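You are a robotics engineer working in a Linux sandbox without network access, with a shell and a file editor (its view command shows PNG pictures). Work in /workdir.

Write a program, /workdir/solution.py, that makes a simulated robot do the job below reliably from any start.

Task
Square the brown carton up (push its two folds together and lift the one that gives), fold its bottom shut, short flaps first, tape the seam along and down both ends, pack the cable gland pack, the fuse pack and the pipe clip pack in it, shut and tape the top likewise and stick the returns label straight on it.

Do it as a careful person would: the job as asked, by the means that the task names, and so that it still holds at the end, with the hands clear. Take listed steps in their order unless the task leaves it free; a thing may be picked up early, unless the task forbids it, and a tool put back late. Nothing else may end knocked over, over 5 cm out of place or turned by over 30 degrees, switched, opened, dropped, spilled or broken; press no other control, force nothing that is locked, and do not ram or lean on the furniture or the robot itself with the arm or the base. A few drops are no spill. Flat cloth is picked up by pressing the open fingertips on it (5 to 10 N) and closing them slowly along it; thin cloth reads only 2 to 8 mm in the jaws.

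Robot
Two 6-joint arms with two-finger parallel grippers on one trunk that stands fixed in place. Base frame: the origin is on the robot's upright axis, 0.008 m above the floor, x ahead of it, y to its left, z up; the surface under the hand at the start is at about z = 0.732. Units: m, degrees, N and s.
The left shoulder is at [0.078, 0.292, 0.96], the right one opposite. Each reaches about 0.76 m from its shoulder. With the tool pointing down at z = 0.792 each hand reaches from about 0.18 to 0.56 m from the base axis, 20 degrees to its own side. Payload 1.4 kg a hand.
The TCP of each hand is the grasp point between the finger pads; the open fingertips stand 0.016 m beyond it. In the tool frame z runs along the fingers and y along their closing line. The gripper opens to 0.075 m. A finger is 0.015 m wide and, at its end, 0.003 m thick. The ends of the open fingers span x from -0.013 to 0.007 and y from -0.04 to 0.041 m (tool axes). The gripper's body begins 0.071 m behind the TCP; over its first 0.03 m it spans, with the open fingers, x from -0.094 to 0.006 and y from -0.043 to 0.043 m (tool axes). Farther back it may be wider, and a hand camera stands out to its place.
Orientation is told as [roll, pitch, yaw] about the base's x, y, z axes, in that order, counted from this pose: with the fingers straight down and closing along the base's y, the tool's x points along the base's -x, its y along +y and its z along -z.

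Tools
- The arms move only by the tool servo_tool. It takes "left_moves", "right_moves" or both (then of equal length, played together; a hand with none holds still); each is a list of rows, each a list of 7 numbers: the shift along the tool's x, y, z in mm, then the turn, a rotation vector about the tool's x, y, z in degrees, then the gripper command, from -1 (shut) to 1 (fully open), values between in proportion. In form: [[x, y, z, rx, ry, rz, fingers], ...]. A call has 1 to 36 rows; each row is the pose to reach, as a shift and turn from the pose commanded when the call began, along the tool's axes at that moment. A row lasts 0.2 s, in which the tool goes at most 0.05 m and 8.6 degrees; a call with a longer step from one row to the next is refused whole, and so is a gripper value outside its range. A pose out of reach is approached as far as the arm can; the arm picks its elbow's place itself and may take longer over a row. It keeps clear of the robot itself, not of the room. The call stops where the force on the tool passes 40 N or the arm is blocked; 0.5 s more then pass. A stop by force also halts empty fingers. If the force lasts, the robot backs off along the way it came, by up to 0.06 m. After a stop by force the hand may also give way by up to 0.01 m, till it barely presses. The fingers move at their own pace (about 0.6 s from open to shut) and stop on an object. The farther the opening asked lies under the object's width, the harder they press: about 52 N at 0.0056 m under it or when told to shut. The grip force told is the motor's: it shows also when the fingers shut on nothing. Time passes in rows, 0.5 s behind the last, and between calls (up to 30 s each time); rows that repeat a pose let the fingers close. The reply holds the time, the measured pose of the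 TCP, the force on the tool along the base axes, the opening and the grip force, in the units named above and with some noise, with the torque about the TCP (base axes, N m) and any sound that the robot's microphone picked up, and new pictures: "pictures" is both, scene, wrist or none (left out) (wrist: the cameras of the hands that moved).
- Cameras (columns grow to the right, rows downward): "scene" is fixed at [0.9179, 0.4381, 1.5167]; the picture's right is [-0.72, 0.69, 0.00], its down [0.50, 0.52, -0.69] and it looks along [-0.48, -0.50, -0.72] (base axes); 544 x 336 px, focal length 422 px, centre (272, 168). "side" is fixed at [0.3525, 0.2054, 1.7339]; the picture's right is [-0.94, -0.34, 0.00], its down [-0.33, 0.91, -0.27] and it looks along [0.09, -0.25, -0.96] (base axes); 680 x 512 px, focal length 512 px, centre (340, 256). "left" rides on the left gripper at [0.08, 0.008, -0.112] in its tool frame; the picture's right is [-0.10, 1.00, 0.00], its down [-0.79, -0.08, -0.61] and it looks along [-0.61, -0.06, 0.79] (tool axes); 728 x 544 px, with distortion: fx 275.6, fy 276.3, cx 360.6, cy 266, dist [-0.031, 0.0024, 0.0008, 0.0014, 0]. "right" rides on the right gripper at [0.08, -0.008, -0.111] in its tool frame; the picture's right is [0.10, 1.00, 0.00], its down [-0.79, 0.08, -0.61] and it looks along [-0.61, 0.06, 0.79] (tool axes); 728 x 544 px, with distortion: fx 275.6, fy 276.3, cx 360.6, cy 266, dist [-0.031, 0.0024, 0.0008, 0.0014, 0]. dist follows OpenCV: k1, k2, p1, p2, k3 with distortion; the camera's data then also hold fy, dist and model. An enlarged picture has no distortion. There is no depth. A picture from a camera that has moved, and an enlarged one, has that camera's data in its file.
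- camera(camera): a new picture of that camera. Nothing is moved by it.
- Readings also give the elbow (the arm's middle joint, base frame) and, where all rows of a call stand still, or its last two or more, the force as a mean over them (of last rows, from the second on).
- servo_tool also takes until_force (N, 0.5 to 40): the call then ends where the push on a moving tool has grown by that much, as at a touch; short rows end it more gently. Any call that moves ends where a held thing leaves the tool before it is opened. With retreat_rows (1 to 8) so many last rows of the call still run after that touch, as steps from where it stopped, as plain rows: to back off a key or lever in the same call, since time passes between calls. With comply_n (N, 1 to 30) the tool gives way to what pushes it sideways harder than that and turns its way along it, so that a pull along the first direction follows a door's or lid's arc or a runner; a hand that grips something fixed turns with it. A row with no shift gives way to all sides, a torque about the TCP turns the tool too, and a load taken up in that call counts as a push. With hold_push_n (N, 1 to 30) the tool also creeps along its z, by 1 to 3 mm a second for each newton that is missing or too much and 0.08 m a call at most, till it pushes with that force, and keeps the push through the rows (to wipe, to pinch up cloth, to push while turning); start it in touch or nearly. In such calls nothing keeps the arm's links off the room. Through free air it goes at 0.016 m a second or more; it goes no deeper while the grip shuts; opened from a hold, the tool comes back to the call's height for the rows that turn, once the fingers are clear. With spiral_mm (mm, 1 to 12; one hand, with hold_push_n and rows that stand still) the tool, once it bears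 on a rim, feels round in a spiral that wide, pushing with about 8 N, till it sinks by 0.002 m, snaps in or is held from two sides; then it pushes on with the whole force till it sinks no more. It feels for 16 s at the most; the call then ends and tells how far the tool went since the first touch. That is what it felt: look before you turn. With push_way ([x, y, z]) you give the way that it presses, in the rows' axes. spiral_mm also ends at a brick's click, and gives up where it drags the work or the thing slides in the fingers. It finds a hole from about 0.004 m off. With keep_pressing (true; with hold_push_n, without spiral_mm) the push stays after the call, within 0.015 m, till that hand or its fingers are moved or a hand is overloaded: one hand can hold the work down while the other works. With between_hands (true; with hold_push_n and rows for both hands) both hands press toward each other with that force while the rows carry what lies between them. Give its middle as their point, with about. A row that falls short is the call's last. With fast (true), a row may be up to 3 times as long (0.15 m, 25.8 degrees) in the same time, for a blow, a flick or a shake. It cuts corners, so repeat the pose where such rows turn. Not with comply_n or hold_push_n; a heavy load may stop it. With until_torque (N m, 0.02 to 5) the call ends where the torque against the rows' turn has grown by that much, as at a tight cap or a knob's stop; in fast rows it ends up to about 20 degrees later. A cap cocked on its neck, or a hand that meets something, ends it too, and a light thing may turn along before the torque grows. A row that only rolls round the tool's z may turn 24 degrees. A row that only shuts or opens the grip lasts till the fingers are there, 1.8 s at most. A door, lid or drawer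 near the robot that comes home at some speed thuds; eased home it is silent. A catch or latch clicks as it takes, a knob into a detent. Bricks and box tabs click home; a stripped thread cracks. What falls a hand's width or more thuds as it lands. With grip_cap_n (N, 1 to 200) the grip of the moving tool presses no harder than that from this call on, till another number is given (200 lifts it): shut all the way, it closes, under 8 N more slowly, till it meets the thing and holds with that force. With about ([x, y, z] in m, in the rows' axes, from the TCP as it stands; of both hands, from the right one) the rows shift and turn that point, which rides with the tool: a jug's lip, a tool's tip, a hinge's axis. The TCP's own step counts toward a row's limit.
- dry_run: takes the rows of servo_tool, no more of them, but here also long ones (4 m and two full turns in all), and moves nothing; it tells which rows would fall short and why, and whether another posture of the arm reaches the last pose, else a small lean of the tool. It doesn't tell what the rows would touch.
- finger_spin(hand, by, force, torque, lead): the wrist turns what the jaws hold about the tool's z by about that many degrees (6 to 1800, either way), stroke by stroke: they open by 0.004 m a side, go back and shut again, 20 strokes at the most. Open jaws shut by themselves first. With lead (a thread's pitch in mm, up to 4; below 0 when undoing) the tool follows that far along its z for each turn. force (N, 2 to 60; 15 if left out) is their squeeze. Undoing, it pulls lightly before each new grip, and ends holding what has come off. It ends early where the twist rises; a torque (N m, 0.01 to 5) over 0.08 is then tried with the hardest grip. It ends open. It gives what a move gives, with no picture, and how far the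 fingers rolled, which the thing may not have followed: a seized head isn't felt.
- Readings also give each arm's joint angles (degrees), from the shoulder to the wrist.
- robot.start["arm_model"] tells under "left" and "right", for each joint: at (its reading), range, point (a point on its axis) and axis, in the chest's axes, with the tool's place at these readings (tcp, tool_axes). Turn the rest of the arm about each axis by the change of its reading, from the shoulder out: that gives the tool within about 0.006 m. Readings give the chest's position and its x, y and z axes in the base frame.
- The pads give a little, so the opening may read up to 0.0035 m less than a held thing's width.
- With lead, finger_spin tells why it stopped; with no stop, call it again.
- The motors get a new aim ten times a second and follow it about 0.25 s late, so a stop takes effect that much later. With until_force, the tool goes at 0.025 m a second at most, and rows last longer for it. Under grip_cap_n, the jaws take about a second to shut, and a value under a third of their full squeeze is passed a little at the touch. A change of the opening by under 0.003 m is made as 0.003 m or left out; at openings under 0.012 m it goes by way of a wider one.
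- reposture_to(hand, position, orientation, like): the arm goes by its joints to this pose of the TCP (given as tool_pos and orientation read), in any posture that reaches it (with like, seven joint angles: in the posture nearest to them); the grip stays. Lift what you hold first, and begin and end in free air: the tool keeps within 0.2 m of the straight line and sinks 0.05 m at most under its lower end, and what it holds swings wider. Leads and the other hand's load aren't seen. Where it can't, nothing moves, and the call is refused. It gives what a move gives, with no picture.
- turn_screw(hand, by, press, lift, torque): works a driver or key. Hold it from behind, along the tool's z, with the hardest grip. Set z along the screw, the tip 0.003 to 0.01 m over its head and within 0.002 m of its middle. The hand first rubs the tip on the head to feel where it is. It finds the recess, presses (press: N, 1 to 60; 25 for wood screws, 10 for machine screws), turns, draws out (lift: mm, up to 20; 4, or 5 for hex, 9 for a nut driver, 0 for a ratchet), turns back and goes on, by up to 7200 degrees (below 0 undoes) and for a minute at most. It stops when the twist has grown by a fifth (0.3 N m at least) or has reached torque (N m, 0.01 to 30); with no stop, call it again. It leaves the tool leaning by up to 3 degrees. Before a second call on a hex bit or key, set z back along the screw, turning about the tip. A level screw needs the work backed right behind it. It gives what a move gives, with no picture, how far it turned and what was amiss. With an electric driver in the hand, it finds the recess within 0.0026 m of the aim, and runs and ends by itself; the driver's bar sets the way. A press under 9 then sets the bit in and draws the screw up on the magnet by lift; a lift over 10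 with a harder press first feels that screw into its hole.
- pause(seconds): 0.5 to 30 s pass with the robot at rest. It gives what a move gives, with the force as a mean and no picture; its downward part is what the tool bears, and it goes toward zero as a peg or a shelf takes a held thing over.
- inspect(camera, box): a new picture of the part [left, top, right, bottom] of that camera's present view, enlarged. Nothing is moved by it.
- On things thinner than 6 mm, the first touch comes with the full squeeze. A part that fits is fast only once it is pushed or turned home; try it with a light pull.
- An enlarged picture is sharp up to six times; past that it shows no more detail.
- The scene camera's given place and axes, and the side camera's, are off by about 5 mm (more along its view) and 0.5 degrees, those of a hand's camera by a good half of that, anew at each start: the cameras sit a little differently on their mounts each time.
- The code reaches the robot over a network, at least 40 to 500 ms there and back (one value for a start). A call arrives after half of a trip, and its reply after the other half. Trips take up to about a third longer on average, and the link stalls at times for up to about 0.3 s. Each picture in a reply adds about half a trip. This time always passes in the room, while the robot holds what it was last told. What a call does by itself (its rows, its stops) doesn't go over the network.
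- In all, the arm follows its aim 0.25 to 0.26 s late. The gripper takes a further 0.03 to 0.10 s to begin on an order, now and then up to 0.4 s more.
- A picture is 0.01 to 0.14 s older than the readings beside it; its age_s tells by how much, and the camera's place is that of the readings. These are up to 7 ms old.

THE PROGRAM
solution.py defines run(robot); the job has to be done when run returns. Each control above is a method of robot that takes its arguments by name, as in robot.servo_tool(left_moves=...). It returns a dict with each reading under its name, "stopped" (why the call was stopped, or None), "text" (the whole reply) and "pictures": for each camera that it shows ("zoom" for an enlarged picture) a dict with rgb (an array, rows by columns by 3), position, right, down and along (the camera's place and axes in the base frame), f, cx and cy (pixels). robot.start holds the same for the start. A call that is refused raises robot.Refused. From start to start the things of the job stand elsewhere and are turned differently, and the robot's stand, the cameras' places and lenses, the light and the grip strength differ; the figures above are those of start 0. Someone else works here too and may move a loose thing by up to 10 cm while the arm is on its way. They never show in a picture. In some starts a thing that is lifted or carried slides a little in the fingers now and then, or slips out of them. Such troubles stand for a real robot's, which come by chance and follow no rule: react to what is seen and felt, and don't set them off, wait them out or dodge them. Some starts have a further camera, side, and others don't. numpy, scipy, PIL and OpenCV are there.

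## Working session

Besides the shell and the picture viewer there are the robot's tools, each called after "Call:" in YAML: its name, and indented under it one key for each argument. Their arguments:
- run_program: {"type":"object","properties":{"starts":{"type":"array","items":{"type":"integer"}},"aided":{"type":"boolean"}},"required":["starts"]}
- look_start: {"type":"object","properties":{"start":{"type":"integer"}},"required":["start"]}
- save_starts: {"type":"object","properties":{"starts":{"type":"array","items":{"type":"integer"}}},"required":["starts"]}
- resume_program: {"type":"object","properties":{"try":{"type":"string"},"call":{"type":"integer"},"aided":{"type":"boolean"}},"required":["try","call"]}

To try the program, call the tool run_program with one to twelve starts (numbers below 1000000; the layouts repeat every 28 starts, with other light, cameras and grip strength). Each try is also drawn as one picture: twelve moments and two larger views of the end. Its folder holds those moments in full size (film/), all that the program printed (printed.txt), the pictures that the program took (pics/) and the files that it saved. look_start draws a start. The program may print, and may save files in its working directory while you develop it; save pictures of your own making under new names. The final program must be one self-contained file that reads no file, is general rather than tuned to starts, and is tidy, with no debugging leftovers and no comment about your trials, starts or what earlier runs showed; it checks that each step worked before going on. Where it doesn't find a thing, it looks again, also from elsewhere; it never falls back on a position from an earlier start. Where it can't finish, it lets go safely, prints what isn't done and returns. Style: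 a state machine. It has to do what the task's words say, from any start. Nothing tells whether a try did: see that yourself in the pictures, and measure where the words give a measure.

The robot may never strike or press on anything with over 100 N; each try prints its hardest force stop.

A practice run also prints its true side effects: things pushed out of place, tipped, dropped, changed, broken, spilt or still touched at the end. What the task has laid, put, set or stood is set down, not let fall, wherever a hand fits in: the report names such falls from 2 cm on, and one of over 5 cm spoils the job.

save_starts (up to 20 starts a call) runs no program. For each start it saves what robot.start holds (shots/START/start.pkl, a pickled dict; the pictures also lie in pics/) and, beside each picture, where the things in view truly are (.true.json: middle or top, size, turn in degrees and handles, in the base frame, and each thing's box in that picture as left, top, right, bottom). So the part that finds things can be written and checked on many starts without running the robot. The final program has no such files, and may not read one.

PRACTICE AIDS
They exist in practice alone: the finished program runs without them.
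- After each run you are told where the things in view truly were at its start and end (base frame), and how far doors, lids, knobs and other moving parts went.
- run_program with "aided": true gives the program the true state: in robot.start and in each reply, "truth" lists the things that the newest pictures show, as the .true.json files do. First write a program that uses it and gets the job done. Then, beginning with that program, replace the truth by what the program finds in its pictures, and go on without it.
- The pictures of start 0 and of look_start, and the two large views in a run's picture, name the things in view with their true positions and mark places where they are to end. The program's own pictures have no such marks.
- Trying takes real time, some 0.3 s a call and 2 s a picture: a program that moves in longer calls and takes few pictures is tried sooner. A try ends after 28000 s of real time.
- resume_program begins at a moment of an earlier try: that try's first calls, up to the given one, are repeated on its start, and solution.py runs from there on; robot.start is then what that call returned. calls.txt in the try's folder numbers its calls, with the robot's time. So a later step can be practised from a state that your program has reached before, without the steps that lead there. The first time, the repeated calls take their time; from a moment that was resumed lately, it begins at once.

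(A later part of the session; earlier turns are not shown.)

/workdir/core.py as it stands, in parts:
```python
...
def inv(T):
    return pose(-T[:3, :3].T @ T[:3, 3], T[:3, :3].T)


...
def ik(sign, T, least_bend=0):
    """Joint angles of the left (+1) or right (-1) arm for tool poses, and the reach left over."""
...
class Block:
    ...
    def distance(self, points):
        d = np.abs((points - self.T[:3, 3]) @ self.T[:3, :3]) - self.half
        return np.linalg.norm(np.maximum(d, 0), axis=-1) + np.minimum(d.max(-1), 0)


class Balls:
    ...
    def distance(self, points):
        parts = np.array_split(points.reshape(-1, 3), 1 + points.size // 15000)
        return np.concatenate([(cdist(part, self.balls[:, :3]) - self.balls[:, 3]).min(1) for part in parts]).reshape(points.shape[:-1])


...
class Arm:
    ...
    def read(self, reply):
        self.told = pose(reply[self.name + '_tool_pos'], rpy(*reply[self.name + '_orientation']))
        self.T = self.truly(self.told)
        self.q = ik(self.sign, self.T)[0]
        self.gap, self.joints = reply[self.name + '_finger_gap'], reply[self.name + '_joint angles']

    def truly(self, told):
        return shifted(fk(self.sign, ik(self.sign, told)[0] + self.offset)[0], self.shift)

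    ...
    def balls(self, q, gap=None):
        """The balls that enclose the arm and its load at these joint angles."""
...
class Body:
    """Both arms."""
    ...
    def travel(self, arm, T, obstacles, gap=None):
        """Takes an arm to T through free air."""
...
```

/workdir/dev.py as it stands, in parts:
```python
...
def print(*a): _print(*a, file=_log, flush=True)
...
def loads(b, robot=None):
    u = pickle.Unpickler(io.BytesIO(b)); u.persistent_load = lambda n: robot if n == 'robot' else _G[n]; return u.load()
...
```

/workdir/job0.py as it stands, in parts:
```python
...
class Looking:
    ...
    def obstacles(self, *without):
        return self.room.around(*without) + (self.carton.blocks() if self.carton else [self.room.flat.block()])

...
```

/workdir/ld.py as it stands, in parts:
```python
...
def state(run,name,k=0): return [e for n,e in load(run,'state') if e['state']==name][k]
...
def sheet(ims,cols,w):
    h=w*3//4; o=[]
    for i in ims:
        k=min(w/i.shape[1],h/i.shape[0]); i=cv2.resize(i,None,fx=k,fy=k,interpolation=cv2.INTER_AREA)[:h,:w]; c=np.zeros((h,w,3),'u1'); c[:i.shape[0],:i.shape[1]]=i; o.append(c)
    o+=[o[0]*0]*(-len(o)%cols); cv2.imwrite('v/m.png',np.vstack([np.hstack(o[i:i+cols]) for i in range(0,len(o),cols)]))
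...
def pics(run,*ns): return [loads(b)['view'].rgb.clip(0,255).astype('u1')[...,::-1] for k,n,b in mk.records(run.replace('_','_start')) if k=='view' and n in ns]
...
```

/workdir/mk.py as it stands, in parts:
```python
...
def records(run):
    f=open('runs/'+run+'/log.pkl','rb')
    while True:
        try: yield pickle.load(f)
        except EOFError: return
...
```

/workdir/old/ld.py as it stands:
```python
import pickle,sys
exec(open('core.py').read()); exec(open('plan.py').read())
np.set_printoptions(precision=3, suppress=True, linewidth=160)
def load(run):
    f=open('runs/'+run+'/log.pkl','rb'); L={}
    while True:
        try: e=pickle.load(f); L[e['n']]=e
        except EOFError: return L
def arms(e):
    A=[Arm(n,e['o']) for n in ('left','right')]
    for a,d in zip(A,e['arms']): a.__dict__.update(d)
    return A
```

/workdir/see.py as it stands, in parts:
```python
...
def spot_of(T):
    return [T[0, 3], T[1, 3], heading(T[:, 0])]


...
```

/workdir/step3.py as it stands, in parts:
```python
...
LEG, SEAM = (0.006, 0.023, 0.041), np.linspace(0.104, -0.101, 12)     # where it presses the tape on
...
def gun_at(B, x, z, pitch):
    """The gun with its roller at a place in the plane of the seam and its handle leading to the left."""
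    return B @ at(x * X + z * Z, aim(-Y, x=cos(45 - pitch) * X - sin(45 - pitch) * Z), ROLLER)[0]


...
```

```bash
cd /workdir && sed -n 260,494p core.py
```

```text
        """Tells the arm what it holds: its weight, middle, working point and shape, in tool axes."""
        self.weight, self.middle, self.contact, self.load = weight, middle, contact, np.reshape(balls, (-1, 4))

    def balls(self, q, gap=None):
        """The balls that enclose the arm and its load at these joint angles."""
        finger = FINGER_BALLS + [0, (self.gap if gap is None else gap) / 2, 0, 0]
        local = np.vstack([finger, finger * [1, -1, 1, 1], HAND_BALLS, self.load])
        T, joints, axes = fk(self.sign, q)
        hand = np.swapaxes(T[..., :3, :3] @ local[:, :3].T, -1, -2) + T[..., None, :3, 3]
        elbow, cuff, wrist = joints[..., 2, :], joints[..., 3, :], joints[..., 4, :]
        crook = elbow + 0.24 * cross(cuff - elbow, axes[..., 2, :])
        links = [wrist + d * self.sign * axes[..., 4, :] for d in (0.035, 0.065)]
        links += [cuff + t * (crook - cuff) for t in np.linspace(0, 1, 6)] + [elbow]
        middles = np.concatenate([hand, np.stack(links, -2)], -2)
        radii = np.concatenate([local[:, 3], [0.046, 0.046, 0.046, 0.048, 0.052, 0.06, 0.068, 0.068, 0.06]])
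        return np.concatenate([middles, np.broadcast_to(radii[:, None], middles.shape[:-1] + (1,))], -1)

    def clearance(self, q, obstacles, gap=None):
        balls = self.balls(q, gap)
        return np.min([(o.distance(balls[..., :3]) - balls[..., 3]).min(-1) for o in obstacles], 0)

    def route(self, T, obstacles, other, gap, margin=0.025):
        """Poses that lead the arm to T past the obstacles and the other arm when joined in joint space, or None.
        The robot itself judges its arms as they are commanded."""
        obstacles, judged = obstacles + [Balls(other.balls(other.q))], TRUNK + [Balls(other.balls(ik(other.sign, other.command)[0]))]

        def clearance(q):
            return np.minimum(self.clearance(q, obstacles, gap), self.clearance(q - self.offset, judged, gap))

        ends = np.array([ik(self.sign, self.goal)[0], ik(self.sign, T)[0]])
        room = np.minimum(clearance(ends) - 0.003, margin)

        def free(a, b):
            q = np.linspace(a, b, int(np.abs(b - a).max() / 2.5) + 2)
            need = np.minimum((room + 0.0006 * np.abs(q[:, None] - ends).max(-1)).min(1), margin)
            return (clearance(q) >= need).all()

        if free(*ends):
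            return [T]
        rng = np.random.default_rng(0)
        trees, weight = ([[ends[0]]], [[ends[1]]]), np.array([1, 1, 0.8, 0.5, 0.4, 0.2])
        for i in range(1500):
            spread = (8 + i / 15) / np.sqrt(weight)
            q = np.clip(rng.normal(ends[0] + rng.random() * (ends[1] - ends[0]), spread), JOINT_LOW + 8, JOINT_HIGH - 8)
            if q[2] < 25 or np.abs(ik(self.sign, fk(self.sign, q)[0])[0] - q).max() > 1 or not free(q, q):
                continue
            joined = []
            for tree in trees:
                near = sorted(tree, key=lambda path: np.linalg.norm((path[-1] - q) * weight))[:3]
                path = next((path for path in near if free(path[-1], q)), None)
                if path is not None:
                    tree.append(path + [q])
                    joined.append(path)
            if len(joined) == 2:
                path, at, poses = joined[0] + [q] + joined[1][::-1], 0, []
                while at < len(path) - 1:
                    at = next(k for k in range(len(path) - 1, at, -1) if k == at + 1 or free(path[at], path[k]))
                    poses.append(fk(self.sign, path[at])[0])
                return poses
        return None

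    def levers(self, q, point):
        """Motion of a point of the tool per radian of each joint."""
        T, points, axes = fk(self.sign, q)
        return cross(axes, (T[..., :3, :] @ [*point, 1])[..., None, :] - points)

    def pressing(self, poses, force):
        """Where the tool is commanded to when its fingertips exert a force in these poses."""
        q = ik(self.sign, poses)[0]
        return fk(self.sign, q + np.degrees(self.levers(q, TIP) @ force / STIFFNESS))[0]

    def step(self, T, force):
        """Moves the goal on to T and returns the command that brings the tool there."""
        q = ik(self.sign, T)[0]
        change = q - ik(self.sign, self.goal)[0]
        self.lead = np.clip(self.lead + change / 0.4, -1, 1)
        self.trim = self.trim * np.exp(-np.abs(change).max() / 25)
        self.goal, self.force = T, force
        torque = self.levers(q, self.contact) @ force + self.levers(q, self.middle) @ (self.weight * Z)
        return self.limited(self.as_told(fk(self.sign, q + np.degrees(torque / STIFFNESS) + self.lead * DEAD_BAND + self.trim)[0]))

    def limited(self, command):
        return fk(self.sign, np.clip(ik(self.sign, command, LEAST_BEND)[0], JOINT_LOW - 1, JOINT_HIGH + 1))[0]

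    def error(self):
        """Where the contact point is, less where it is meant to be."""
        return app(self.T, self.contact) - app(self.goal, self.contact)

    def correct(self, blocked=()):
        """Works the remaining error into the next command, except along blocked directions."""
        goal = shifted(self.goal, sum((d * (d @ self.error()) for d in blocked), np.zeros(3)))
        miss = ik(self.sign, goal)[0] - self.q
        off = np.abs(miss) > 0.12
        self.trim = np.clip(self.trim + 0.8 * miss * off, -MOST_TRIM, MOST_TRIM)
        self.lead = np.where(off & (miss * self.lead < 0), 0.5 * np.sign(miss), self.lead)

    def resistance(self, direction):
        """The force that the contact point meets along a direction, reckoned from how far it lags."""
        levers = self.levers(self.q, self.contact)
        give = levers.T / STIFFNESS @ levers @ direction
        return self.force @ direction - give @ self.error() / (give @ give)

    def push(self):
        """The force that the contact point exerts, reckoned from how far the joints are bent."""
        torque = STIFFNESS * np.radians(ik(self.sign, self.command)[0] - ik(self.sign, self.told)[0])
        torque -= self.levers(self.q, self.middle) @ (self.weight * Z)
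        trust = 1 / (STIFFNESS * (DEAD_BAND + 0.1))
        return np.linalg.lstsq(self.levers(self.q, self.contact) * trust[:, None], torque * trust, rcond=None)[0]


class Body:
    """Both arms."""

    def __init__(self, robot):
        self.robot, self.heard, self.trail = robot, '', []
        self.left, self.right = self.arms = Arm('left', robot.start), Arm('right', robot.start)

    def take(self, reply):
        for arm in self.arms:
            arm.read(reply)
        self.heard += ' '.join(re.findall('heard: (.*)', reply['text']))
        return reply

    def move(self, left=None, right=None, speed=0.2, rest=0, by_joints=False, **options):
        """Leads the arms through waypoints together."""
        ways = {}
        for arm, way in ((self.left, left), (self.right, right)):
            if way is not None:
                ways[arm] = [w if isinstance(w, Way) else Way(w) for w in (way if isinstance(way, list) else [way])]
        rows = []
        for i in range(max(map(len, ways.values()))):
            legs = {arm: (Way(arm.goal, arm.force, arm.order), way[min(i, len(way) - 1)]) for arm, way in ways.items()}
            count = max(self.rows_for(arm, a.T, b.T, speed, by_joints) for arm, (a, b) in legs.items())
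            self.trail.append({arm: None if by_joints else Way(arm.goal, gap=arm.order) for arm in ways})
            for t in np.arange(1, count + 1) / count:
                rows.append({})
                for arm, (a, b) in legs.items():
                    if by_joints:
                        T = fk(arm.sign, (1 - t) * ik(arm.sign, a.T)[0] + t * ik(arm.sign, b.T)[0])[0]
                    else:
                        T = blend(a.T, b.T, t)
                    arm.order = a.gap if b.gap is None else b.gap if by_joints else (1 - t) * a.gap + t * b.gap
                    rows[-1][arm] = arm.step(T, (1 - t) * a.force + t * b.force), arm.order
        self.play(rows + rows[-1:] * rest, options)

    @staticmethod
    def rows_for(arm, A, B, speed, by_joints):
        length, angle = apart(A, B)
        if by_joints:
            angle = max(angle, np.abs(ik(arm.sign, A)[0] - ik(arm.sign, B)[0]).max())
        return max(1, int(np.ceil(max(length / (0.2 * speed), angle / min(8.3, 3 + 25 * speed)))))

    def play(self, rows, options):
        """Sends rows of commands. A stop makes both arms slack, so one that only holds still is told its command
        again. Something that slides out of a hand which carries nothing is no reason to stop."""
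        moving, through, self.heard, patience = list(rows[0]), True, '', len(rows) + 2
        while rows:
            batch, last = [], {arm: arm.command for arm in rows[0]}
            for row in rows:
                parts = max(self.rows_for(arm, last[arm], T, 0.24, False) for arm, (T, _) in row.items())
                batch += [{arm: (blend(last[arm], T, (k + 1) / parts), gap) for arm, (T, gap) in row.items()}
                          for k in range(parts)]
                last = {arm: T for arm, (T, _) in row.items()}
            moves = {}
            for arm in last:
                steps = [(inv(arm.command) @ row[arm][0], row[arm][1]) for row in batch[:36]]
                moves[arm.name + '_moves'] = [
                    [*(1000 * D[:3, 3]).tolist(), *rotvec(D[:3, :3]).tolist(), min(1.0, float(2 * gap / OPEN - 1))]
                    for D, gap in steps]
                arm.command = batch[:36][-1][arm][0]
            resting = {arm: arm.told for arm in self.arms if arm not in last}
            reply = self.take(self.robot.servo_tool(**moves, **options))
            stop, rows = reply['stopped'], batch[36:]
            if stop:
                still = {arm: (arm.command, arm.order) for arm in self.arms if arm not in moving and through and patience}
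                for arm in self.arms:
                    arm.command, arm.adrift = resting.get(arm, arm.told), True
                through &= 'left the tool' in stop and not any(arm.weight and arm.name + ' hand' in stop for arm in self.arms)
                rows, patience = [still] * bool(still), patience - 1
                if through and patience > 0:
                    rows = [{**still, **row} for row in batch[int(re.search(r'\d+|$', stop).group() or 36):] or batch[-1:]]
            elif 'out of reach' in reply['text']:
                for arm in last:
                    arm.halted()
                    self.anchor(arm)
                raise Setback('an arm has fallen short')
        if not through:
            for arm in moving:
                arm.halted()
            raise Setback('an arm has been stopped')

    def clear(self, *arms):
        """Notes that these arms are in free air."""
        self.trail.append(dict.fromkeys(arms))

    def go(self, arm, way, **options):
        self.move(**{arm.name: way}, **options)

    def other(self, arm):
        return self.right if arm is self.left else self.left

    def travel(self, arm, T, obstacles, gap=None):
        """Takes an arm to T through free air."""
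        poses = arm.route(T, obstacles, self.other(arm), max(arm.gap, gap or 0))
        if poses is None:
            raise Setback('no free way for the %s arm' % arm.name)
        if arm.adrift:
            self.anchor(arm)
        self.go(arm, [Way(P, gap=gap) for P in poses], by_joints=True)

    def settle(self, *arms, within=0.002, blocked=(), tries=3):
        """Corrects the arms until their contact points are where they are meant to be. Returns whether they are."""
        for left in range(tries, -1, -1):
            off = [arm for arm in arms if
                   np.linalg.norm(arm.error() - sum((d * (d @ arm.error()) for d in blocked), np.zeros(3))) > within]
            if not off or not left:
                return not off
            for arm in off:
                arm.correct(blocked)
            self.move(**{arm.name: Way(arm.goal, arm.force) for arm in off})

    def grip(self, arm, gap, cap=200):
        self.go(arm, Way(arm.goal, arm.force, gap), rest=7, grip_cap_n=cap)
        return arm.gap

    def wait(self, seconds):
        self.take(self.robot.pause(seconds=seconds))

    def anchor(self, arm):
        """Rows count from an arm's last command. When a call has ended early that is in doubt, so it is given one outright."""
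        T, arm.adrift = arm.limited(arm.told), True
        angles = Rotation.from_matrix(T[:3, :3] @ DOWN).as_euler('xyz', degrees=True)
        with suppress(self.robot.Refused):
            self.take(self.robot.reposture_to(hand=arm.name, position=T[:3, 3].tolist(), orientation=angles.tolist(), like=list(arm.joints)))
            arm.command, arm.adrift = T, False
```

```bash
cd /workdir && cat > t506.py <<'EOF'
exec(open('ld.py').read())
run='189_start506'
e=state(run,'start_tape',1); job=e['job']
print('leaflet',np.round(spot_of(job.room.leaflet.T),3))
arm=job.right; gun=job.room.gun
T=gun_at(job.carton.B, 0.16, LEG[0], -35) @ gun.held
print(T.round(3))
for k,n,b in mk.records(run):
    if n in (608,609):
        d=loads(b); print(k,n,{a:type(v) for a,v in d.items()})
rowsall=[]
def play(s,rows,options):
    rowsall.append(rows); return True
Body.play=play
job.body.travel(arm,T,job.obstacles())
for rows in rowsall:
    print(len(rows))
    for i,r in enumerate(rows):
        C=r[arm][0]; q=ik(-1,arm.truly(C))[0]; balls=arm.balls(q)
        print(i+1,(C[:3,3]*1000).round(), q.round(), [int(1000*(o.distance(balls[:,:3])-balls[:,3]).min()) for o in job.obstacles()], (1000*(C@inv(gun.held))[:3,3]).round())
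EOF
python3 t506.py
```

```text
leaflet [  0.745  -0.251 -94.874]
[[-0.109 -0.728  0.676  0.559]
 [-0.363  0.663  0.655 -0.192]
 [-0.925 -0.174 -0.337  0.997]
 [ 0.     0.     0.     1.   ]]
27
1 [ 352. -523.  818.] [-54.  35. 108.  38.  65.  70.] [43, 247, 509, 492, 228, 187, 210, 150] [ 393. -443.  803.]
2 [ 369. -520.  827.] [-52.  34. 107.  36.  64.  66.] [45, 248, 494, 477, 214, 175, 196, 135] [ 403. -438.  809.]
3 [ 385. -517.  836.] [-50.  33. 106.  34.  63.  63.] [48, 250, 480, 463, 201, 163, 183, 120] [ 412. -432.  815.]
4 [ 401. -512.  845.] [-48.  33. 105.  33.  62.  59.] [50, 253, 466, 450, 189, 152, 170, 107] [ 422. -427.  821.]
5 [ 417. -507.  855.] [-46.  32. 104.  31.  60.  55.] [51, 256, 454, 437, 178, 140, 158, 94] [ 431. -421.  826.]
6 [ 432. -500.  866.] [-44.  31. 103.  29.  59.  51.] [51, 258, 442, 426, 168, 130, 147, 83] [ 441. -416.  832.]
7 [ 448. -493.  876.] [-42.  31. 102.  27.  58.  47.] [52, 260, 432, 416, 159, 121, 138, 73] [ 451. -410.  837.]
8 [ 463. -485.  888.] [-40.  30. 101.  25.  57.  43.] [54, 262, 424, 408, 151, 113, 129, 64] [ 461. -405.  843.]
9 [ 477. -476.  899.] [-37.  29. 100.  23.  56.  39.] [55, 262, 416, 400, 144, 106, 122, 57] [ 472. -400.  849.]
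10 [ 492. -466.  912.] [-35.  29.  99.  21.  55.  36.] [58, 260, 410, 394, 138, 100, 116, 51] [ 483. -395.  855.]
11 [ 506. -455.  925.] [-33.  28.  98.  19.  54.  32.] [62, 254, 405, 389, 133, 96, 111, 47] [ 496. -389.  862.]
12 [ 519. -444.  938.] [-31.  27.  96.  17.  54.  28.] [67, 247, 401, 384, 129, 94, 108, 44] [ 509. -384.  870.]
13 [ 533. -432.  952.] [-29.  27.  95.  15.  53.  23.] [73, 235, 398, 381, 127, 94, 106, 42] [ 522. -378.  879.]
14 [ 545. -419.  967.] [-27.  26.  94.  13.  52.  19.] [82, 223, 396, 378, 126, 94, 106, 43] [ 537. -371.  889.]
15 [ 557. -405.  983.] [-25.  25.  93.  11.  51.  15.] [92, 211, 394, 376, 127, 96, 108, 47] [ 552. -364.  901.]
16 [ 568. -390.  999.] [-23.  25.  92.   9.  50.  11.] [99, 200, 393, 374, 130, 101, 112, 54] [ 568. -356.  914.]
17 [ 579. -375. 1016.] [-21.  24.  91.   7.  49.   7.] [104, 189, 393, 373, 136, 109, 117, 64] [ 584. -347.  929.]
18 [ 588. -358. 1035.] [-19.  23.  90.   5.  48.   3.] [112, 179, 393, 372, 143, 120, 125, 78] [ 600. -337.  946.]
19 [ 596. -341. 1053.] [-17.  23.  89.   3.  47.  -2.] [122, 172, 393, 371, 153, 135, 136, 93] [ 615. -325.  965.]
20 [ 603. -323. 1073.] [-14.  22.  88.   1.  46.  -6.] [134, 166, 392, 371, 166, 153, 150, 110] [ 630. -312.  987.]
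21 [ 608. -305. 1094.] [-12.  21.  87.  -2.  45. -10.] [149, 163, 391, 370, 181, 173, 168, 129] [ 644. -298. 1010.]
22 [ 612. -286. 1115.] [-10.  21.  86.  -4.  44. -15.] [168, 163, 390, 370, 197, 195, 188, 148] [ 657. -281. 1035.]
23 [ 614. -266. 1136.] [ -8.  20.  85.  -6.  43. -19.] [191, 160, 390, 369, 214, 218, 209, 169] [ 667. -264. 1062.]
24 [ 605. -246. 1108.] [ -6.  18.  91.  -8.  45. -21.] [161, 158, 366, 345, 181, 185, 176, 137] [ 656. -246. 1032.]
25 [ 594. -226. 1086.] [ -3.  16.  97. -10.  47. -24.] [140, 160, 345, 324, 154, 157, 149, 111] [ 644. -227. 1010.]
26 [ 580. -207. 1065.] [ -0.  15. 103. -12.  49. -26.] [119, 163, 326, 304, 125, 129, 121, 85] [ 630. -210.  988.]
27 [ 564. -189. 1043.] [  2.  13. 108. -14.  51. -29.] [98, 168, 309, 288, 97, 101, 94, 58] [ 614. -194.  967.]
```

```bash
cd /workdir && cat > t506.py <<'EOF'
exec(open('ld.py').read())
run='189_506'
sheet(pics(run,625,627,629,631,671,673,675,692,694),3,480)
EOF
python3 t506.py; sed -n 1,265p see.py
```

```text
# ---------------------------------------------------------------- pictures

SHELF = np.array([(x, y, 0.835, 0.035) for x in np.linspace(-0.05, 0.12, 5) for y in np.linspace(-0.4, 0.4, 21)])
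TABLE_COLOUR, CARD_COLOUR, CARD_PATCH = np.array([63.0, 60, 55]), np.array([185.0, 150, 108]), cuboid((0.3, 0.18, 0))


def grid(low, high, step, z):
    x, y = np.meshgrid(*(np.arange(a, b + step / 2, step) for a, b in zip(low[:2], high[:2])))
    return np.stack([x, y, np.full(x.shape, z)], -1)


def ramp(value, low, high):
    return np.clip((value - low) / (high - low), 0, 1)


def sample(image, px, outside=0):
    px = np.asarray(px, np.float32)
    return cv2.remap(image, px[..., 0], px[..., 1], cv2.INTER_LINEAR, borderValue=outside)


class View:
    """A picture without distortion and colour cast, the pose of its camera, and which parts are hidden."""

    def __init__(self, picture, gains=(1, 1, 1), tint=0):
        self.f = np.array([picture['f'], picture.get('fy', picture['f'])])
        self.centre = np.array([picture['cx'], picture['cy']]) - 0.5
        self.T = pose(picture['position'], aim(picture['along'], x=picture['right']))
        rgb = np.asarray(picture['rgb'], np.float32)
        if picture.get('dist') is not None:
            K = np.eye(3)
            K[:2] = np.column_stack([np.diag(self.f), self.centre])
            rgb = cv2.undistort(rgb + 1, K, np.array(picture['dist'], float)) - 1
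        self.hidden = cv2.dilate(np.uint8(rgb.max(-1) < 0), np.ones((5, 5)))
        self.gains, self.tint = np.float32(gains), tint
        self.rgb = cv2.GaussianBlur(rgb.clip(0), (0, 0), 0.7) * self.gains
        self.colours = {}

    def balance(self, card=None):
        """Evens out brightness and colour cast, by the table or better by a patch of the carton. Returns
        the gains that do it and how brown the table looks then."""
        table = self.rgb[self.mask([cuboid((0.5, 1.0, 0), (0.55, 0, 0.74))]) > self.hidden]
        patch = self.rgb[self.mask([] if card is None else [card]) > self.hidden]
        if len(table) > 500:
            table = table[table.sum(1).argsort()[len(table) // 6:len(table) // 2]].mean(0)
            gains = CARD_COLOUR / np.median(patch, 0) if len(patch) > 100 else np.sqrt(TABLE_COLOUR / table)
            gains = np.float32(gains * TABLE_COLOUR.sum() / (gains @ table))
            self.gains, self.tint = self.gains * gains, max(0, (gains * table) @ [1, 0, -1])
            self.rgb, self.colours = self.rgb * gains, {}
        return self.gains, self.tint

    def hide(self, balls):
        p = app(inv(self.T), balls[:, :3])
        sizes = self.f[0] * balls[:, 3] * np.linalg.norm(p, axis=1) ** 0.5 / p[:, 2].clip(0.01) ** 1.5
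        for px, size, depth, radius in zip(self.project(balls[:, :3]), sizes, p[:, 2], balls[:, 3]):
            if depth > 1.5 * radius:
                cv2.circle(self.hidden, (int(px[0]), int(px[1])), int(size) + 1, 1, -1)

    def colour(self, name):
        """How much each pixel is of a colour, from 0 to 1. The white label of a pack counts with its colour."""
        if name not in self.colours:
            r, g, b = np.moveaxis(np.log(self.rgb + 6), -1, 0)
            warm, dull = r - g, g - b
            strong = ramp(np.ptp(self.rgb, axis=-1), 12, 24)
            red = ramp(warm, 0.35, 0.6) * ramp(warm - dull, 0.1, 0.3)
            yellow = ramp(dull - 2 * warm.clip(0), 0.12, 0.3) * ramp(dull, 0.25, 0.4) * ramp(warm, -0.2, -0.1)
            like = {'red': lambda: strong * red,
                    'yellow': lambda: strong * yellow,
                    'green': lambda: strong * ramp(-warm, 0.15, 0.35) * ramp(dull, 0, 0.12),
                    'blue': lambda: strong * ramp(b - r, 0.3, 0.55) * ramp(-dull, 0.05, 0.15),
                    'brown': lambda: (ramp(self.rgb[..., 0] - self.rgb[..., 2] - self.tint, 6, 20) * (1 - red) * (1 - yellow)
                                      * ramp(r - b, 0.26, 0.4) * ramp(warm, 0.02, 0.1)),
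                    'orange': lambda: strong * ramp(r - b, 0.2, 1.4),
                    'white': lambda: ramp(self.rgb.min(-1), 120, 180) * (1 - ramp(np.abs(r - b), 0.15, 0.3)),
                    'light': lambda: g / 6}[name]().astype(np.float32)
            if name in ('red', 'yellow', 'green'):
                patches = cv2.morphologyEx(np.uint8(like > 0.5), cv2.MORPH_CLOSE, np.ones((5, 5)))
                filled = np.zeros_like(like)
                for patch in cv2.findContours(patches, cv2.RETR_EXTERNAL, cv2.CHAIN_APPROX_SIMPLE)[0]:
                    cv2.fillConvexPoly(filled, cv2.convexHull(patch), 1)
                like = np.maximum(like, filled * ramp(self.rgb.min(-1), 70, 100))
            self.colours = dict([*self.colours.items(), (name, like)][-2:])
        return self.colours[name]

    def read(self, colour, points):
        """How much of a colour shows at rows of points, and which of them are in sight."""
        px = self.project(points)
        seen = sample(self.hidden, px, 1) == 0
        return sample(self.colour(colour), px) * seen, seen

    def project(self, points):
        p = app(inv(self.T), points)
        return (p[..., :2] / np.maximum(p[..., 2:], 0.002) * self.f + self.centre).clip(-20000, 20000)

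    def rays(self, px):
        """The directions, in the camera's axes, in which it sees pixels."""
        xy = (px - self.centre) / self.f
        return np.concatenate([xy, np.ones_like(xy[..., :1])], -1)

    def mask(self, pieces):
        """Where convex pieces lie in the picture."""
        mask = np.zeros(self.hidden.shape, np.uint8)
        for piece in pieces:
            cv2.fillConvexPoly(mask, cv2.convexHull(self.project(piece).round().astype(np.int32)), 1)
        return mask

    def outline(self, pieces, step):
        """Points on the outline of convex pieces, their outward normals in the picture, and the corners
        they lie between."""
        corners = np.concatenate(pieces)
        px = self.project(corners)
        ahead = app(inv(self.T), corners)[:, 2] > 0.02
        first, found, hulls = 0, [], []
        for piece in pieces:
            hull = first + cv2.convexHull(px[first:first + len(piece)].astype(np.float32), returnPoints=False)[:, 0]
            first += len(piece)
            hulls.append(px[hull])
            for i, j in zip(hull, np.roll(hull, -1)):
                count = round(np.linalg.norm(corners[i] - corners[j]) / step - 0.2) * int(ahead[i] and ahead[j])
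                found += [(i, j, (k + 0.5) / count) for k in range(count)]
        i, j, t = np.reshape(found, (-1, 3)).T
        i, j, t = i.astype(int), j.astype(int), t[:, None]

        def outward(a, b):
            return (b - a)[:, ::-1] * [1, -1] / (np.linalg.norm(b - a, axis=1, keepdims=True) + 1e-9)

        points, normals = corners[i] * (1 - t) + corners[j] * t, outward(px[i], px[j])
        beside = self.project(points) + np.multiply.outer([0.4, 3], normals)
        free = np.ones(len(points), bool)
        for hull in hulls:
            sides = outward(hull, np.roll(hull, -1, 0))
            free &= ((beside @ sides.T - dot(hull, sides)).max(-1) > 0).all(0)
        return points[free], normals[free], np.column_stack([i, j])[free]

    def edges(self, pieces, colour, reach):
        """Looks across the outline for where the thing's colour ends. Returns the rays to these places,
        the corners they belong between, and how many places could be looked at."""
        points, normals, ends = self.outline(pieces, 0.006)
        if not len(points):
            return np.zeros((0, 3)), ends, 0
        px = self.project(points)
        half = int(reach * self.f[0] / np.linalg.norm(points.mean(0) - self.T[:3, 3])) + 6
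        lines = px[:, None] + np.arange(-half, half + 1)[:, None] * normals[:, None]
        hidden = sample(self.hidden, lines, 1) > 0
        seen = ~hidden[:, half - 3:half + 4].any(1)
        drop = cv2.filter2D(sample(self.colour(colour), lines), -1, np.array([[1, 1, 1, 0, -1, -1, -1]]) / 3)
        drop[cv2.dilate(np.uint8(hidden), np.ones((1, 7))) > 0] = 0
        best = 4 + (drop - 0.2 * np.abs(np.linspace(-1, 1, 2 * half + 1)))[:, 4:-4].argmax(1)
        rows = np.arange(len(px))
        near = best[:, None] + np.arange(-2, 3)
        change = np.abs(np.gradient(sample(self.rgb, lines), axis=1)).sum(-1)[rows[:, None], near] ** 4 + 1e-9
        offset = (change * near).sum(1) / change.sum(1) - half
        good = seen & (drop[rows, best] > 0.3)
        return self.rays(px + offset[:, None] * normals)[good], ends[good], seen.sum()


def misses(camera, corners, rays, ends):
    """How far rays from a camera pass by the edges between corners."""
    a, b = np.moveaxis(app(inv(camera), corners)[ends], 1, 0)
    normal = cross(a, b)
    return (dot(normal, rays) / np.linalg.norm(normal, axis=1) / np.linalg.norm(rays, axis=1)
            * np.linalg.norm(a + b, axis=1) / 2)


def fit(views, shape, colour, guess, spread, reaches=(0.016, 0.008, 0.004)):
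    """Adjusts the numbers that a shape depends on until its outline lies on what the views show.
    Returns them with the share of the outline that agrees."""
    x = guess = np.array(guess, float)
    for reach in reaches:
        pieces = shape(x)
        found = [view.edges(pieces, colour, reach) for view in views]

        def off(x):
            corners = np.concatenate(shape(x))
            return np.concatenate([misses(view.T, corners, *seen[:2]) for view, seen in zip(views, found)])

        x = least_squares(lambda x: np.r_[np.arcsinh(off(x) * 6 / reach), (x - guess) / spread], x,
                          x_scale=spread, max_nfev=8).x
    return x, (np.abs(off(x)) < 0.65 * reach).sum() / max(30, sum(seen[2] for seen in found))


def place(x, z):
    return pose((x[0], x[1], z), rot(Z, x[2]))


def spot_of(T):
    return [T[0, 3], T[1, 3], heading(T[:, 0])]


def search(views, pieces, colour, middle, radius, step, yaws):
    """Tries places round a middle. Returns how well the best of them suits the views, and its x, y and yaw."""
    spots = grid(middle - radius, middle + radius, step, middle[2]).reshape(-1, 1, 3)
    best = (-1, 0, 0, 0)
    for yaw in yaws:
        total, count = np.zeros(len(spots)), np.zeros(len(spots))
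        placed = [app(pose(middle, rot(Z, yaw)), piece) for piece in pieces]
        for view in views:
            points, normals, _ = view.outline(placed, 1.2 * step)
            if len(points):
                across = 0.75 * step * normals @ view.T[:3, :2].T
                (inner, a), (outer, b) = (view.read(colour, points + d + spots - middle) for d in (-across, across))
                total += ((inner - outer) * (a & b)).sum(1)
                count += (a & b).sum(1)
        score = total / np.maximum(count, 0.6 * count.max() + 5)
        best = max(best, (score.max(), *spots[score.argmax(), 0, :2], yaw))
    return best[0], np.array(best[1:])


def patches(views, colour, low, high, z, size, count=3):
    """The places at a height where most views show a patch of a colour and size."""
    spots = grid(np.subtract(low, size), np.add(high, size), 0.01, z)
    amount, seen = np.sum([view.read(colour, spots) for view in views], 0)
    share = amount / np.maximum(seen, 1 + len(views) / 6)
    share = cv2.GaussianBlur(share, (0, 0), 25 * size) - cv2.GaussianBlur(share, (0, 0), 70 * size)
    share[((spots[..., :2] < low) | (spots[..., :2] > high)).any(-1)] = -1
    found, top = [], share.max()
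    while len(found) < count and share.max() > max(0.01, 0.5 * top):
        found.append(spots.reshape(-1, 3)[share.argmax()])
        share[np.linalg.norm(spots - found[-1], axis=-1) < 0.8 * size] = -1
    return found


class Eyes:
    """The cameras, with what is known about their colour cast and how they sit on their mounts."""

    def __init__(self, body):
        self.body = body
        pictures = body.robot.start['pictures']
        self.fixed = {name: dict(pictures[name], rgb=np.shape(pictures[name]['rgb']))
                      for name in ('scene', 'side') if name in pictures}
        self.tones, self.zoom_tones = dict.fromkeys(pictures, ()), dict.fromkeys(self.fixed, ())
        self.mounts = {name: pose() for name in pictures}

    def view(self, camera, box=None):
        if box is None:
            view = View(self.body.robot.camera(camera=camera)['pictures'][camera], *self.tones[camera])
        else:
            view = View(self.body.robot.inspect(camera=camera, box=box)['pictures']['zoom'], *self.zoom_tones[camera])
        for arm in self.body.arms:
            if arm.name == camera:
                view.T = arm.T @ inv(arm.told) @ view.T
        view.T = view.T @ self.mounts[camera]
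        for arm in self.body.arms:
            view.hide(arm.balls(arm.q))
        view.hide(SHELF)
        return view

    def close_up(self, camera, point, radius):
        """An enlarged view of a place from a fixed camera, or None if it lies outside its picture."""
        data = self.fixed[camera]
        way = np.subtract(point, data['position'])
        scale = data['f'] / (way @ data['along'])
        middle = np.array([data['cx'] + scale * (way @ data['right']), data['cy'] + scale * (way @ data['down'])])
        low, high = (np.clip(middle + s * scale * radius, 0, data['rgb'][1::-1]).astype(int) for s in (-1, 1))
        return self.view(camera, [*low.tolist(), *high.tolist()]) if (high - low > scale * radius).all() else None

    def balance_close_ups(self, card):
        """Enlarged pictures have a colour cast of their own."""
        for camera in self.fixed:
            view = self.close_up(camera, card.mean(0), 0.35)
            self.zoom_tones[camera] = view.balance(card) if view else self.tones[camera]

    def close_ups(self, point, radius):
        return [view for view in (self.close_up(camera, point, radius) for camera in self.fixed) if view]
```

View /workdir/v/m.png

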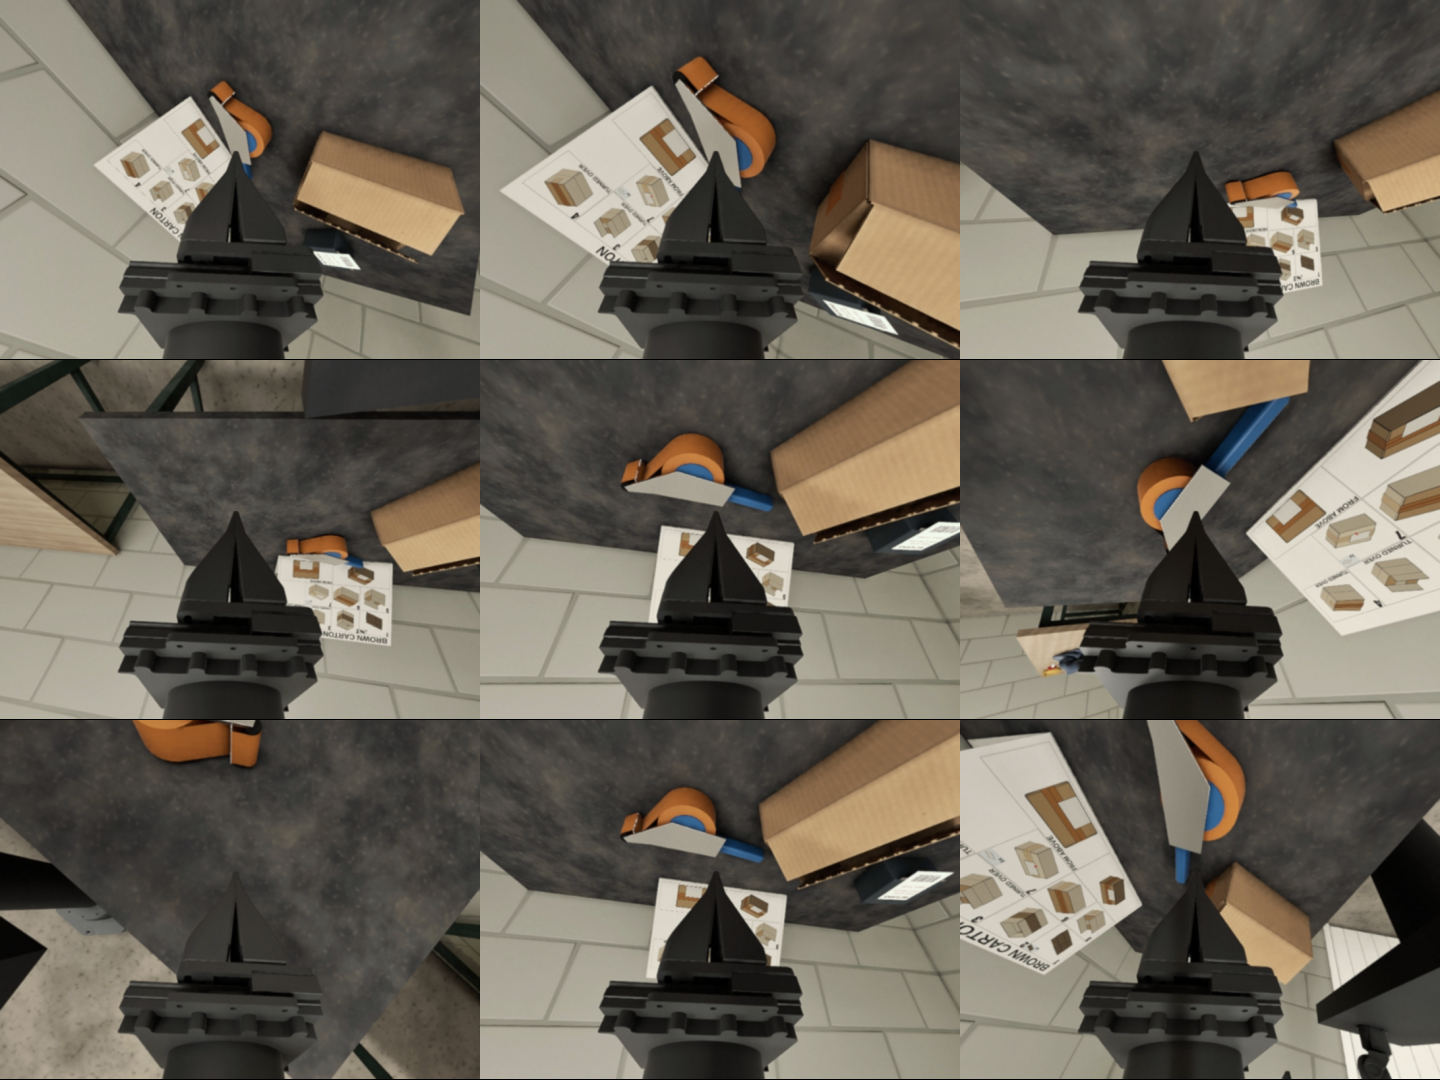

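```bash
cd /workdir && ls -t *.py | head -40 | tr '\n' ' '; echo; for d in runs/1[3-9]*; do f=$d/log.txt; [ -f $f ] || continue; n=$(grep -c "tape gun False" $f); if [ $n -gt 1 ]; then echo "$(basename $d) n=$n tilts: $(grep 'tape gun False' $f | awk '{print $NF}' | awk '{t=int(($1+45)/90); if(t!=p||NR==1) printf "%d ", t; p=t}') $(grep -h 'job is done\|Not done' $f | cut -c1-50)"; fi; done
```

```text
t506.py solution.py job4.py step4.py t503.py job1.py dev.py job9.py job0.py plan.py core.py step2.py sf.py q.py job2.py see.py room.py step1.py sq.py x6.py t9.py ver2.py ver.py mk.py x4.py drystub.py st.py x3.py tz.py x2.py x2a.py t.py e.py tn2.py x5.py x1.py t8.py t7.py t6.py t5.py 
130_start78 n=32 tilts: 1 0 1 0 1 0  Not done: tape the bottom, pack the cable gland pa
131_start78 n=18 tilts: 1 0 1 2  Not done: tape the bottom, pack the cable gland pa
132_start78 n=42 tilts: 0  Not done: tape the bottom, pack the cable gland pa
133_start78 n=6 tilts: 1 0  Not done: tape the bottom, pack the cable gland pa
134_start83 n=2 tilts: 0  Not done: tape the bottom, pack the cable gland pa
136_start83 n=8 tilts: 0  Not done: pack the cable gland pack, pack the fuse
148_start417 n=18 tilts: 1  Not done: tape the bottom, pack the cable gland pa
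156_start417 n=6 tilts: 1 0  Not done: tape the bottom, pack the cable gland pa
157_start420 n=2 tilts: 0  The job is done.
163_start433 n=2 tilts: 0  The job is done.
163_start434 n=6 tilts: 1 0  The job is done.
163_start436 n=2 tilts: 0  The job is done.
163_start437 n=4 tilts: 0  Not done: pack the cable gland pack, pack the fuse
163_start475 n=28 tilts: 1 0  The job is done.
165_start440 n=16 tilts: 0 1 0  The job is done.
165_start443 n=2 tilts: 0  The job is done.
174_start453 n=10 tilts: 0 1 0  The job is done.
174_start454 n=4 tilts: 0  The job is done.
174_start456 n=2 tilts: 0  The job is done.
176_start458 n=4 tilts: 0  The job is done.
179_start466 n=2 tilts: 0  The job is done.
185_start495 n=2 tilts: 0  The job is done.
189_start505 n=2 tilts: 0  The job is done.
189_start506 n=22 tilts: 2  Not done: tape the top, put the tape gun back, sti
189_start508 n=2 tilts: 0  The job is done.
```

```bash
cd /workdir && cat dev.py | head -150 | cut -c1-220; for f in t9.py x6.py x4.py; do echo "== $f"; head -12 $f | cut -c1-200; done
```

```text
# ================================================================ development harness (not part of the final program)
import pickle, io, time, traceback
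np.set_printoptions(precision=3, suppress=True, linewidth=160)
_G = globals(); _print = print; _log = _pk = None
def print(*a): _print(*a, file=_log, flush=True)
def fmt(v, k=1): return ','.join(f'{x * k:.0f}' for x in v)
def leeway(sign, T):
    q, slack = ik(sign, T); return np.minimum(np.minimum(q - JOINT_LOW, JOINT_HIGH - q).min(-1), slack * 1000)
class D: n = 0; share = 0; truth = {}; fresh = {}; job = None; o = None; pics = 0; t0 = time.time(); views = []
class Counted:
    def __init__(s, r): s.r = r; s.start = r.start; s.Refused = r.Refused
    def __getattr__(s, name):
        def call(**kw):
            D.n += 1
            o = getattr(s.r, name)(**kw)
            if name in ('camera', 'inspect'): D.fresh = {t['name']: t for t in o.get('truth') or []}; D.truth.update(D.fresh); D.o = o
            return o
        return call
class Pk(pickle.Pickler):
    def persistent_id(s, o):
        if isinstance(o, Counted): return 'robot'
        if isinstance(o, type) and _G.get(o.__name__) is o: return o.__name__
def dumps(o):
    f = io.BytesIO(); Pk(f).dump(o); return f.getvalue()
def loads(b, robot=None):
    u = pickle.Unpickler(io.BytesIO(b)); u.persistent_load = lambda n: robot if n == 'robot' else _G[n]; return u.load()
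def _vget(v):
    d = dict(v.__dict__, colours={}); d['rgb'] = cv2.imencode('.jpg', (v.rgb / v.gains).clip(0, 255).round().astype('u1'), [1, 97, 7, 0x111111])[1]; d['hidden'] = cv2.imencode('.png', v.hidden)[1]; return d
def _vset(v, d):
    v.__dict__.update(d); v.rgb = cv2.imdecode(d['rgb'], 1).astype('f4') * v.gains; v.hidden = cv2.imdecode(d['hidden'], 0)
View.__getstate__, View.__setstate__ = _vget, _vset
def patch(cls):
    def deco(f):
        old = getattr(cls, f.__name__); setattr(cls, f.__name__, lambda s, *a, **k: f(old, s, *a, **k)); return _G.get(f.__name__)
    return deco
def record(kind, **k): pickle.dump((kind, D.n, dumps(dict(k, truth=D.truth, fresh=list(D.fresh)))), _pk); _pk.flush()
def carton_text():
    c = D.fresh.get('brown carton')
    d = {''.join(w[0] for w in n.split()[2:]): t['now'] for n, t in D.fresh.items() if 'now' in t}
    w = d.get('lw', d.get('rw', 180 - d.get('bw', 999)))
    return 'wall %.0f ' % w + ' '.join(f'{k}={v:.0f}' for k, v in sorted(d.items()) if k[-1] == 'f' and abs(v) > 1.5) + (' @%s y%.0f t%.0f' % (fmt(np.add(c['centre'], D.fresh.get('brown carton back wall', c)['centre']), 
def arm_text(a): return f"{a.name[0]} {fmt(app(a.T, a.contact), 1000)} e {fmt(a.error(), 1000)} F {fmt(a.push())} g {a.gap * 1000:.0f}"
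def hooks():
    @patch(Body)
    def take(old, s, o):
        D.fresh = {t['name']: t for t in o.get('truth') or []}; D.truth.update(D.fresh); D.o = o
        if o.get('stopped'): print('!STOP', D.n, o['stopped'][:150])
        for k in o:
            if 'out of reach' in k: print('!SHORT', D.n, k[:5], str(o[k])[-90:])
        h = re.findall('heard: (.*)', o.get('text', ''))
        if h and h != ['rip']: print('!SOUND', D.n, h)
        return old(s, o)
    @patch(Body)
    def play(old, s, rows, options):
        for arm in rows[0]:
            T = np.array([r[arm][0] for r in rows]); T = T[leeway(arm.sign, T).argmin()]
            if leeway(arm.sign, T) < 0.01: print('!reach', D.n + 1, arm.name, ik(arm.sign, T)[0].round(0))
        r = old(s, rows, options)
        who = [f for f in traceback.extract_stack() if f.name not in ('play', '<lambda>', 'move', 'go')][-1]
        print(' ', D.n, who.name, ' | '.join(arm_text(a) for a in rows[0]), '#', carton_text(), 'rip' * ('rip' in s.heard))
        record('move', arms=s.arms); return r
    @patch(Eyes)
    def view(old, s, camera, box=None):
        v = old(s, camera, box); v.n = D.n; record('view', view=v, camera=camera, arms=s.body.arms); return v
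    @patch(Carton)
    def find(old, s, views, loose):
        r = old(s, views, loose); print('~', D.n, 'carton', r, len(views), 'tape %.2f' % s.agreement(views), fmt(s.B[:3, 3], 1000), 'y%.1f c%.0f' % (heading(s.B[:, 0]), s.corner), fmt(s.upper), '#', carton_text()); recor
    @patch(Thing)
    def find(old, s, views, *a):
        r = old(s, views, *a)
        if s.T is not None: record('fit', views=[v.n for v in views], pieces=[app(s.T, p) for p in s.pieces])
        if len(views) < 9: t = D.truth.get(s.name.replace('tape', 'blue tape').replace('carton', 'brown carton')); print('~', D.n, s.name, r, len(views), 'share %.2f' % D.share, r and (fmt(s.T[:2, 3], 1000), round(headin
        return r
    @patch(Thing)
    def find_hold(old, s, view, tool, held):
        r = old(s, view, tool, held); views = [view]; t = D.fresh.get(s.name.replace('tape', 'blue tape'))
        if r is not None: record('fit', views=[v.n for v in views], pieces=[app(tool @ inv(r), p) for p in s.pieces]); d = inv(held) @ r
        print('~', D.n, 'hold', r is not None and (fmt(d[:3, 3], 1000), fmt(rotvec(d[:3, :3])), fmt(app(tool @ inv(r), s.middle), 1000)), t and (fmt(t['centre'], 1000), t['tilt'])); return r
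    def fit2(*a, fit=fit):
        r = fit(*a); D.share = r[1]; return r
    _G['fit'] = fit2
    @patch(Job)
    def enter(old, s, state):
        record('state', job=s, state=state.__name__); print('=', D.n, state.__name__, '%.0fs' % (time.time() - D.t0), carton_text())
        if state.__name__ in UNTIL and D.n > (RESUME or {'n': 0})['n']:
            UNTIL.remove(state.__name__)
            if state.__name__ not in UNTIL: return None
        try: return old(s, state)
        except Exception as e:
            print('!SETBACK' if isinstance(e, Setback) else '!CRASH', D.n, e if isinstance(e, Setback) else repr(e), [f.name + ':%d' % f.lineno for f in traceback.extract_tb(e.__traceback__) if f.name not in ('enter', '<
    @patch(Job)
    def come_away(old, s):
        try: return old(s)
        except Exception as e:
            print('!RECOVER' if isinstance(e, Setback) else '!CRASH', D.n, repr(e), [f.name + ':%d' % f.lineno for f in traceback.extract_tb(e.__traceback__) if f.name != '<lambda>']); raise
def upgrade(room):
    room.packs.sort(key=lambda p: -p.size[2])
    things = lambda r: [r.flat, r.gun, r.label, r.leaflet] + r.packs
    for old, new in zip(things(room), things(Room())): old.__dict__ = {**new.__dict__, **{k: v for k, v in old.__dict__.items() if k in ('T', 'held', 'holder', 'fallen', 'corner')}}; old.__class__ = new.__class__
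    return room
def run(robot):
    global _log, _pk
    _log, _pk = open('log.txt', 'w'), open('log.pkl', 'wb'); hooks(); robot = Counted(robot)
    if RESUME:
        e = loads(RESUME['state'], robot); job, state, D.n, D.truth = e['job'], RESUME.get('as') or e['state'], RESUME['n'], e['truth']; upgrade(job.room); job.carton and job.carton.__dict__.setdefault('sprung', False); 
    else: job, state = Job(robot), 'survey'
    if RESUME and 'arms' in RESUME:
        for a, b in zip(job.body.arms, loads(RESUME['arms'], robot)['arms']): a.__dict__.update(b.__dict__)
    job.__dict__.setdefault('torn', False); job.__dict__.setdefault('cramped', False); job.eyes.__dict__.setdefault('zoom_tones', job.eyes.tones); job.setbacks = Counter(); job.__dict__.setdefault('done', {'pack the ' + 
    try: job.run(getattr(job, state))
    except Setback: pass
    except Exception: print('!CRASH', traceback.format_exc())
    print('= end', D.n, '%.0fs' % (time.time() - D.t0), carton_text())
== t9.py
exec(open('ld.py').read())
import re
for f in sorted(glob.glob('runs/1[6-9]*/log.txt')):
    L=open(f).read(); run=f.split('/')[1]
    for m in re.finditer(r'!reach (\d+) (\w+) (\[.*?\])\n(!SHORT)?',L):
        try: a=[a for a in arms_at(run,int(m[1])) if a.name==m[2]][0]
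        except IndexError: continue
        c=ik(a.sign,a.command)[0]
        if (c>JOINT_HIGH).any() or (c<JOINT_LOW).any(): print(run,m[1],bool(m[4]),'cmd',c.round(1),'ik(told)',ik(a.sign,a.told)[0].round(1),'read',np.delete(a.joints,2))
== x6.py
_run0 = Job.run
def _run1(s, state):
    for a in s.body.arms:
        a.read(s.body.robot.start); a.halted(); a.order = 0; s.body.anchor(a)
    s.setbacks['square'] = 1
    s.room.flat.T = place([.39, -.293, -119], s.room.z)
    return _run0(s, state)
Job.run = _run1
== x4.py

_lags=Carton.lags
def lags(self,views,pivot):
    def shape(x): return self.at(self.B @ pose(pivot, rot(X, x[2])) @ pose(np.r_[0, x[:2]] - pivot)).pieces()
    w=[JOB[0].eyes.view(a) for a in ('left','right')]
    for name,v in (('all',views+w),('fixed',views),('first',views[:1]),('left',w[:1]),('right',w[1:]),('first+w',views[:1]+w)):
        fits = [fit(v, shape, 'brown', [0, 0, lag], [0.015, 0.015, 15], (0.024, 0.012, 0.006)) for lag in (0, 25, 50, 75)]
        print('LAG',D.n,name,' | '.join('%s %.0f %.2f'%(fmt(x[:2],1000),x[2],s) for x,s in fits))
    return _lags(self,views,pivot)
Carton.lags=lags
JOB=[]; _turn=Job.turn
def turn(self):
```

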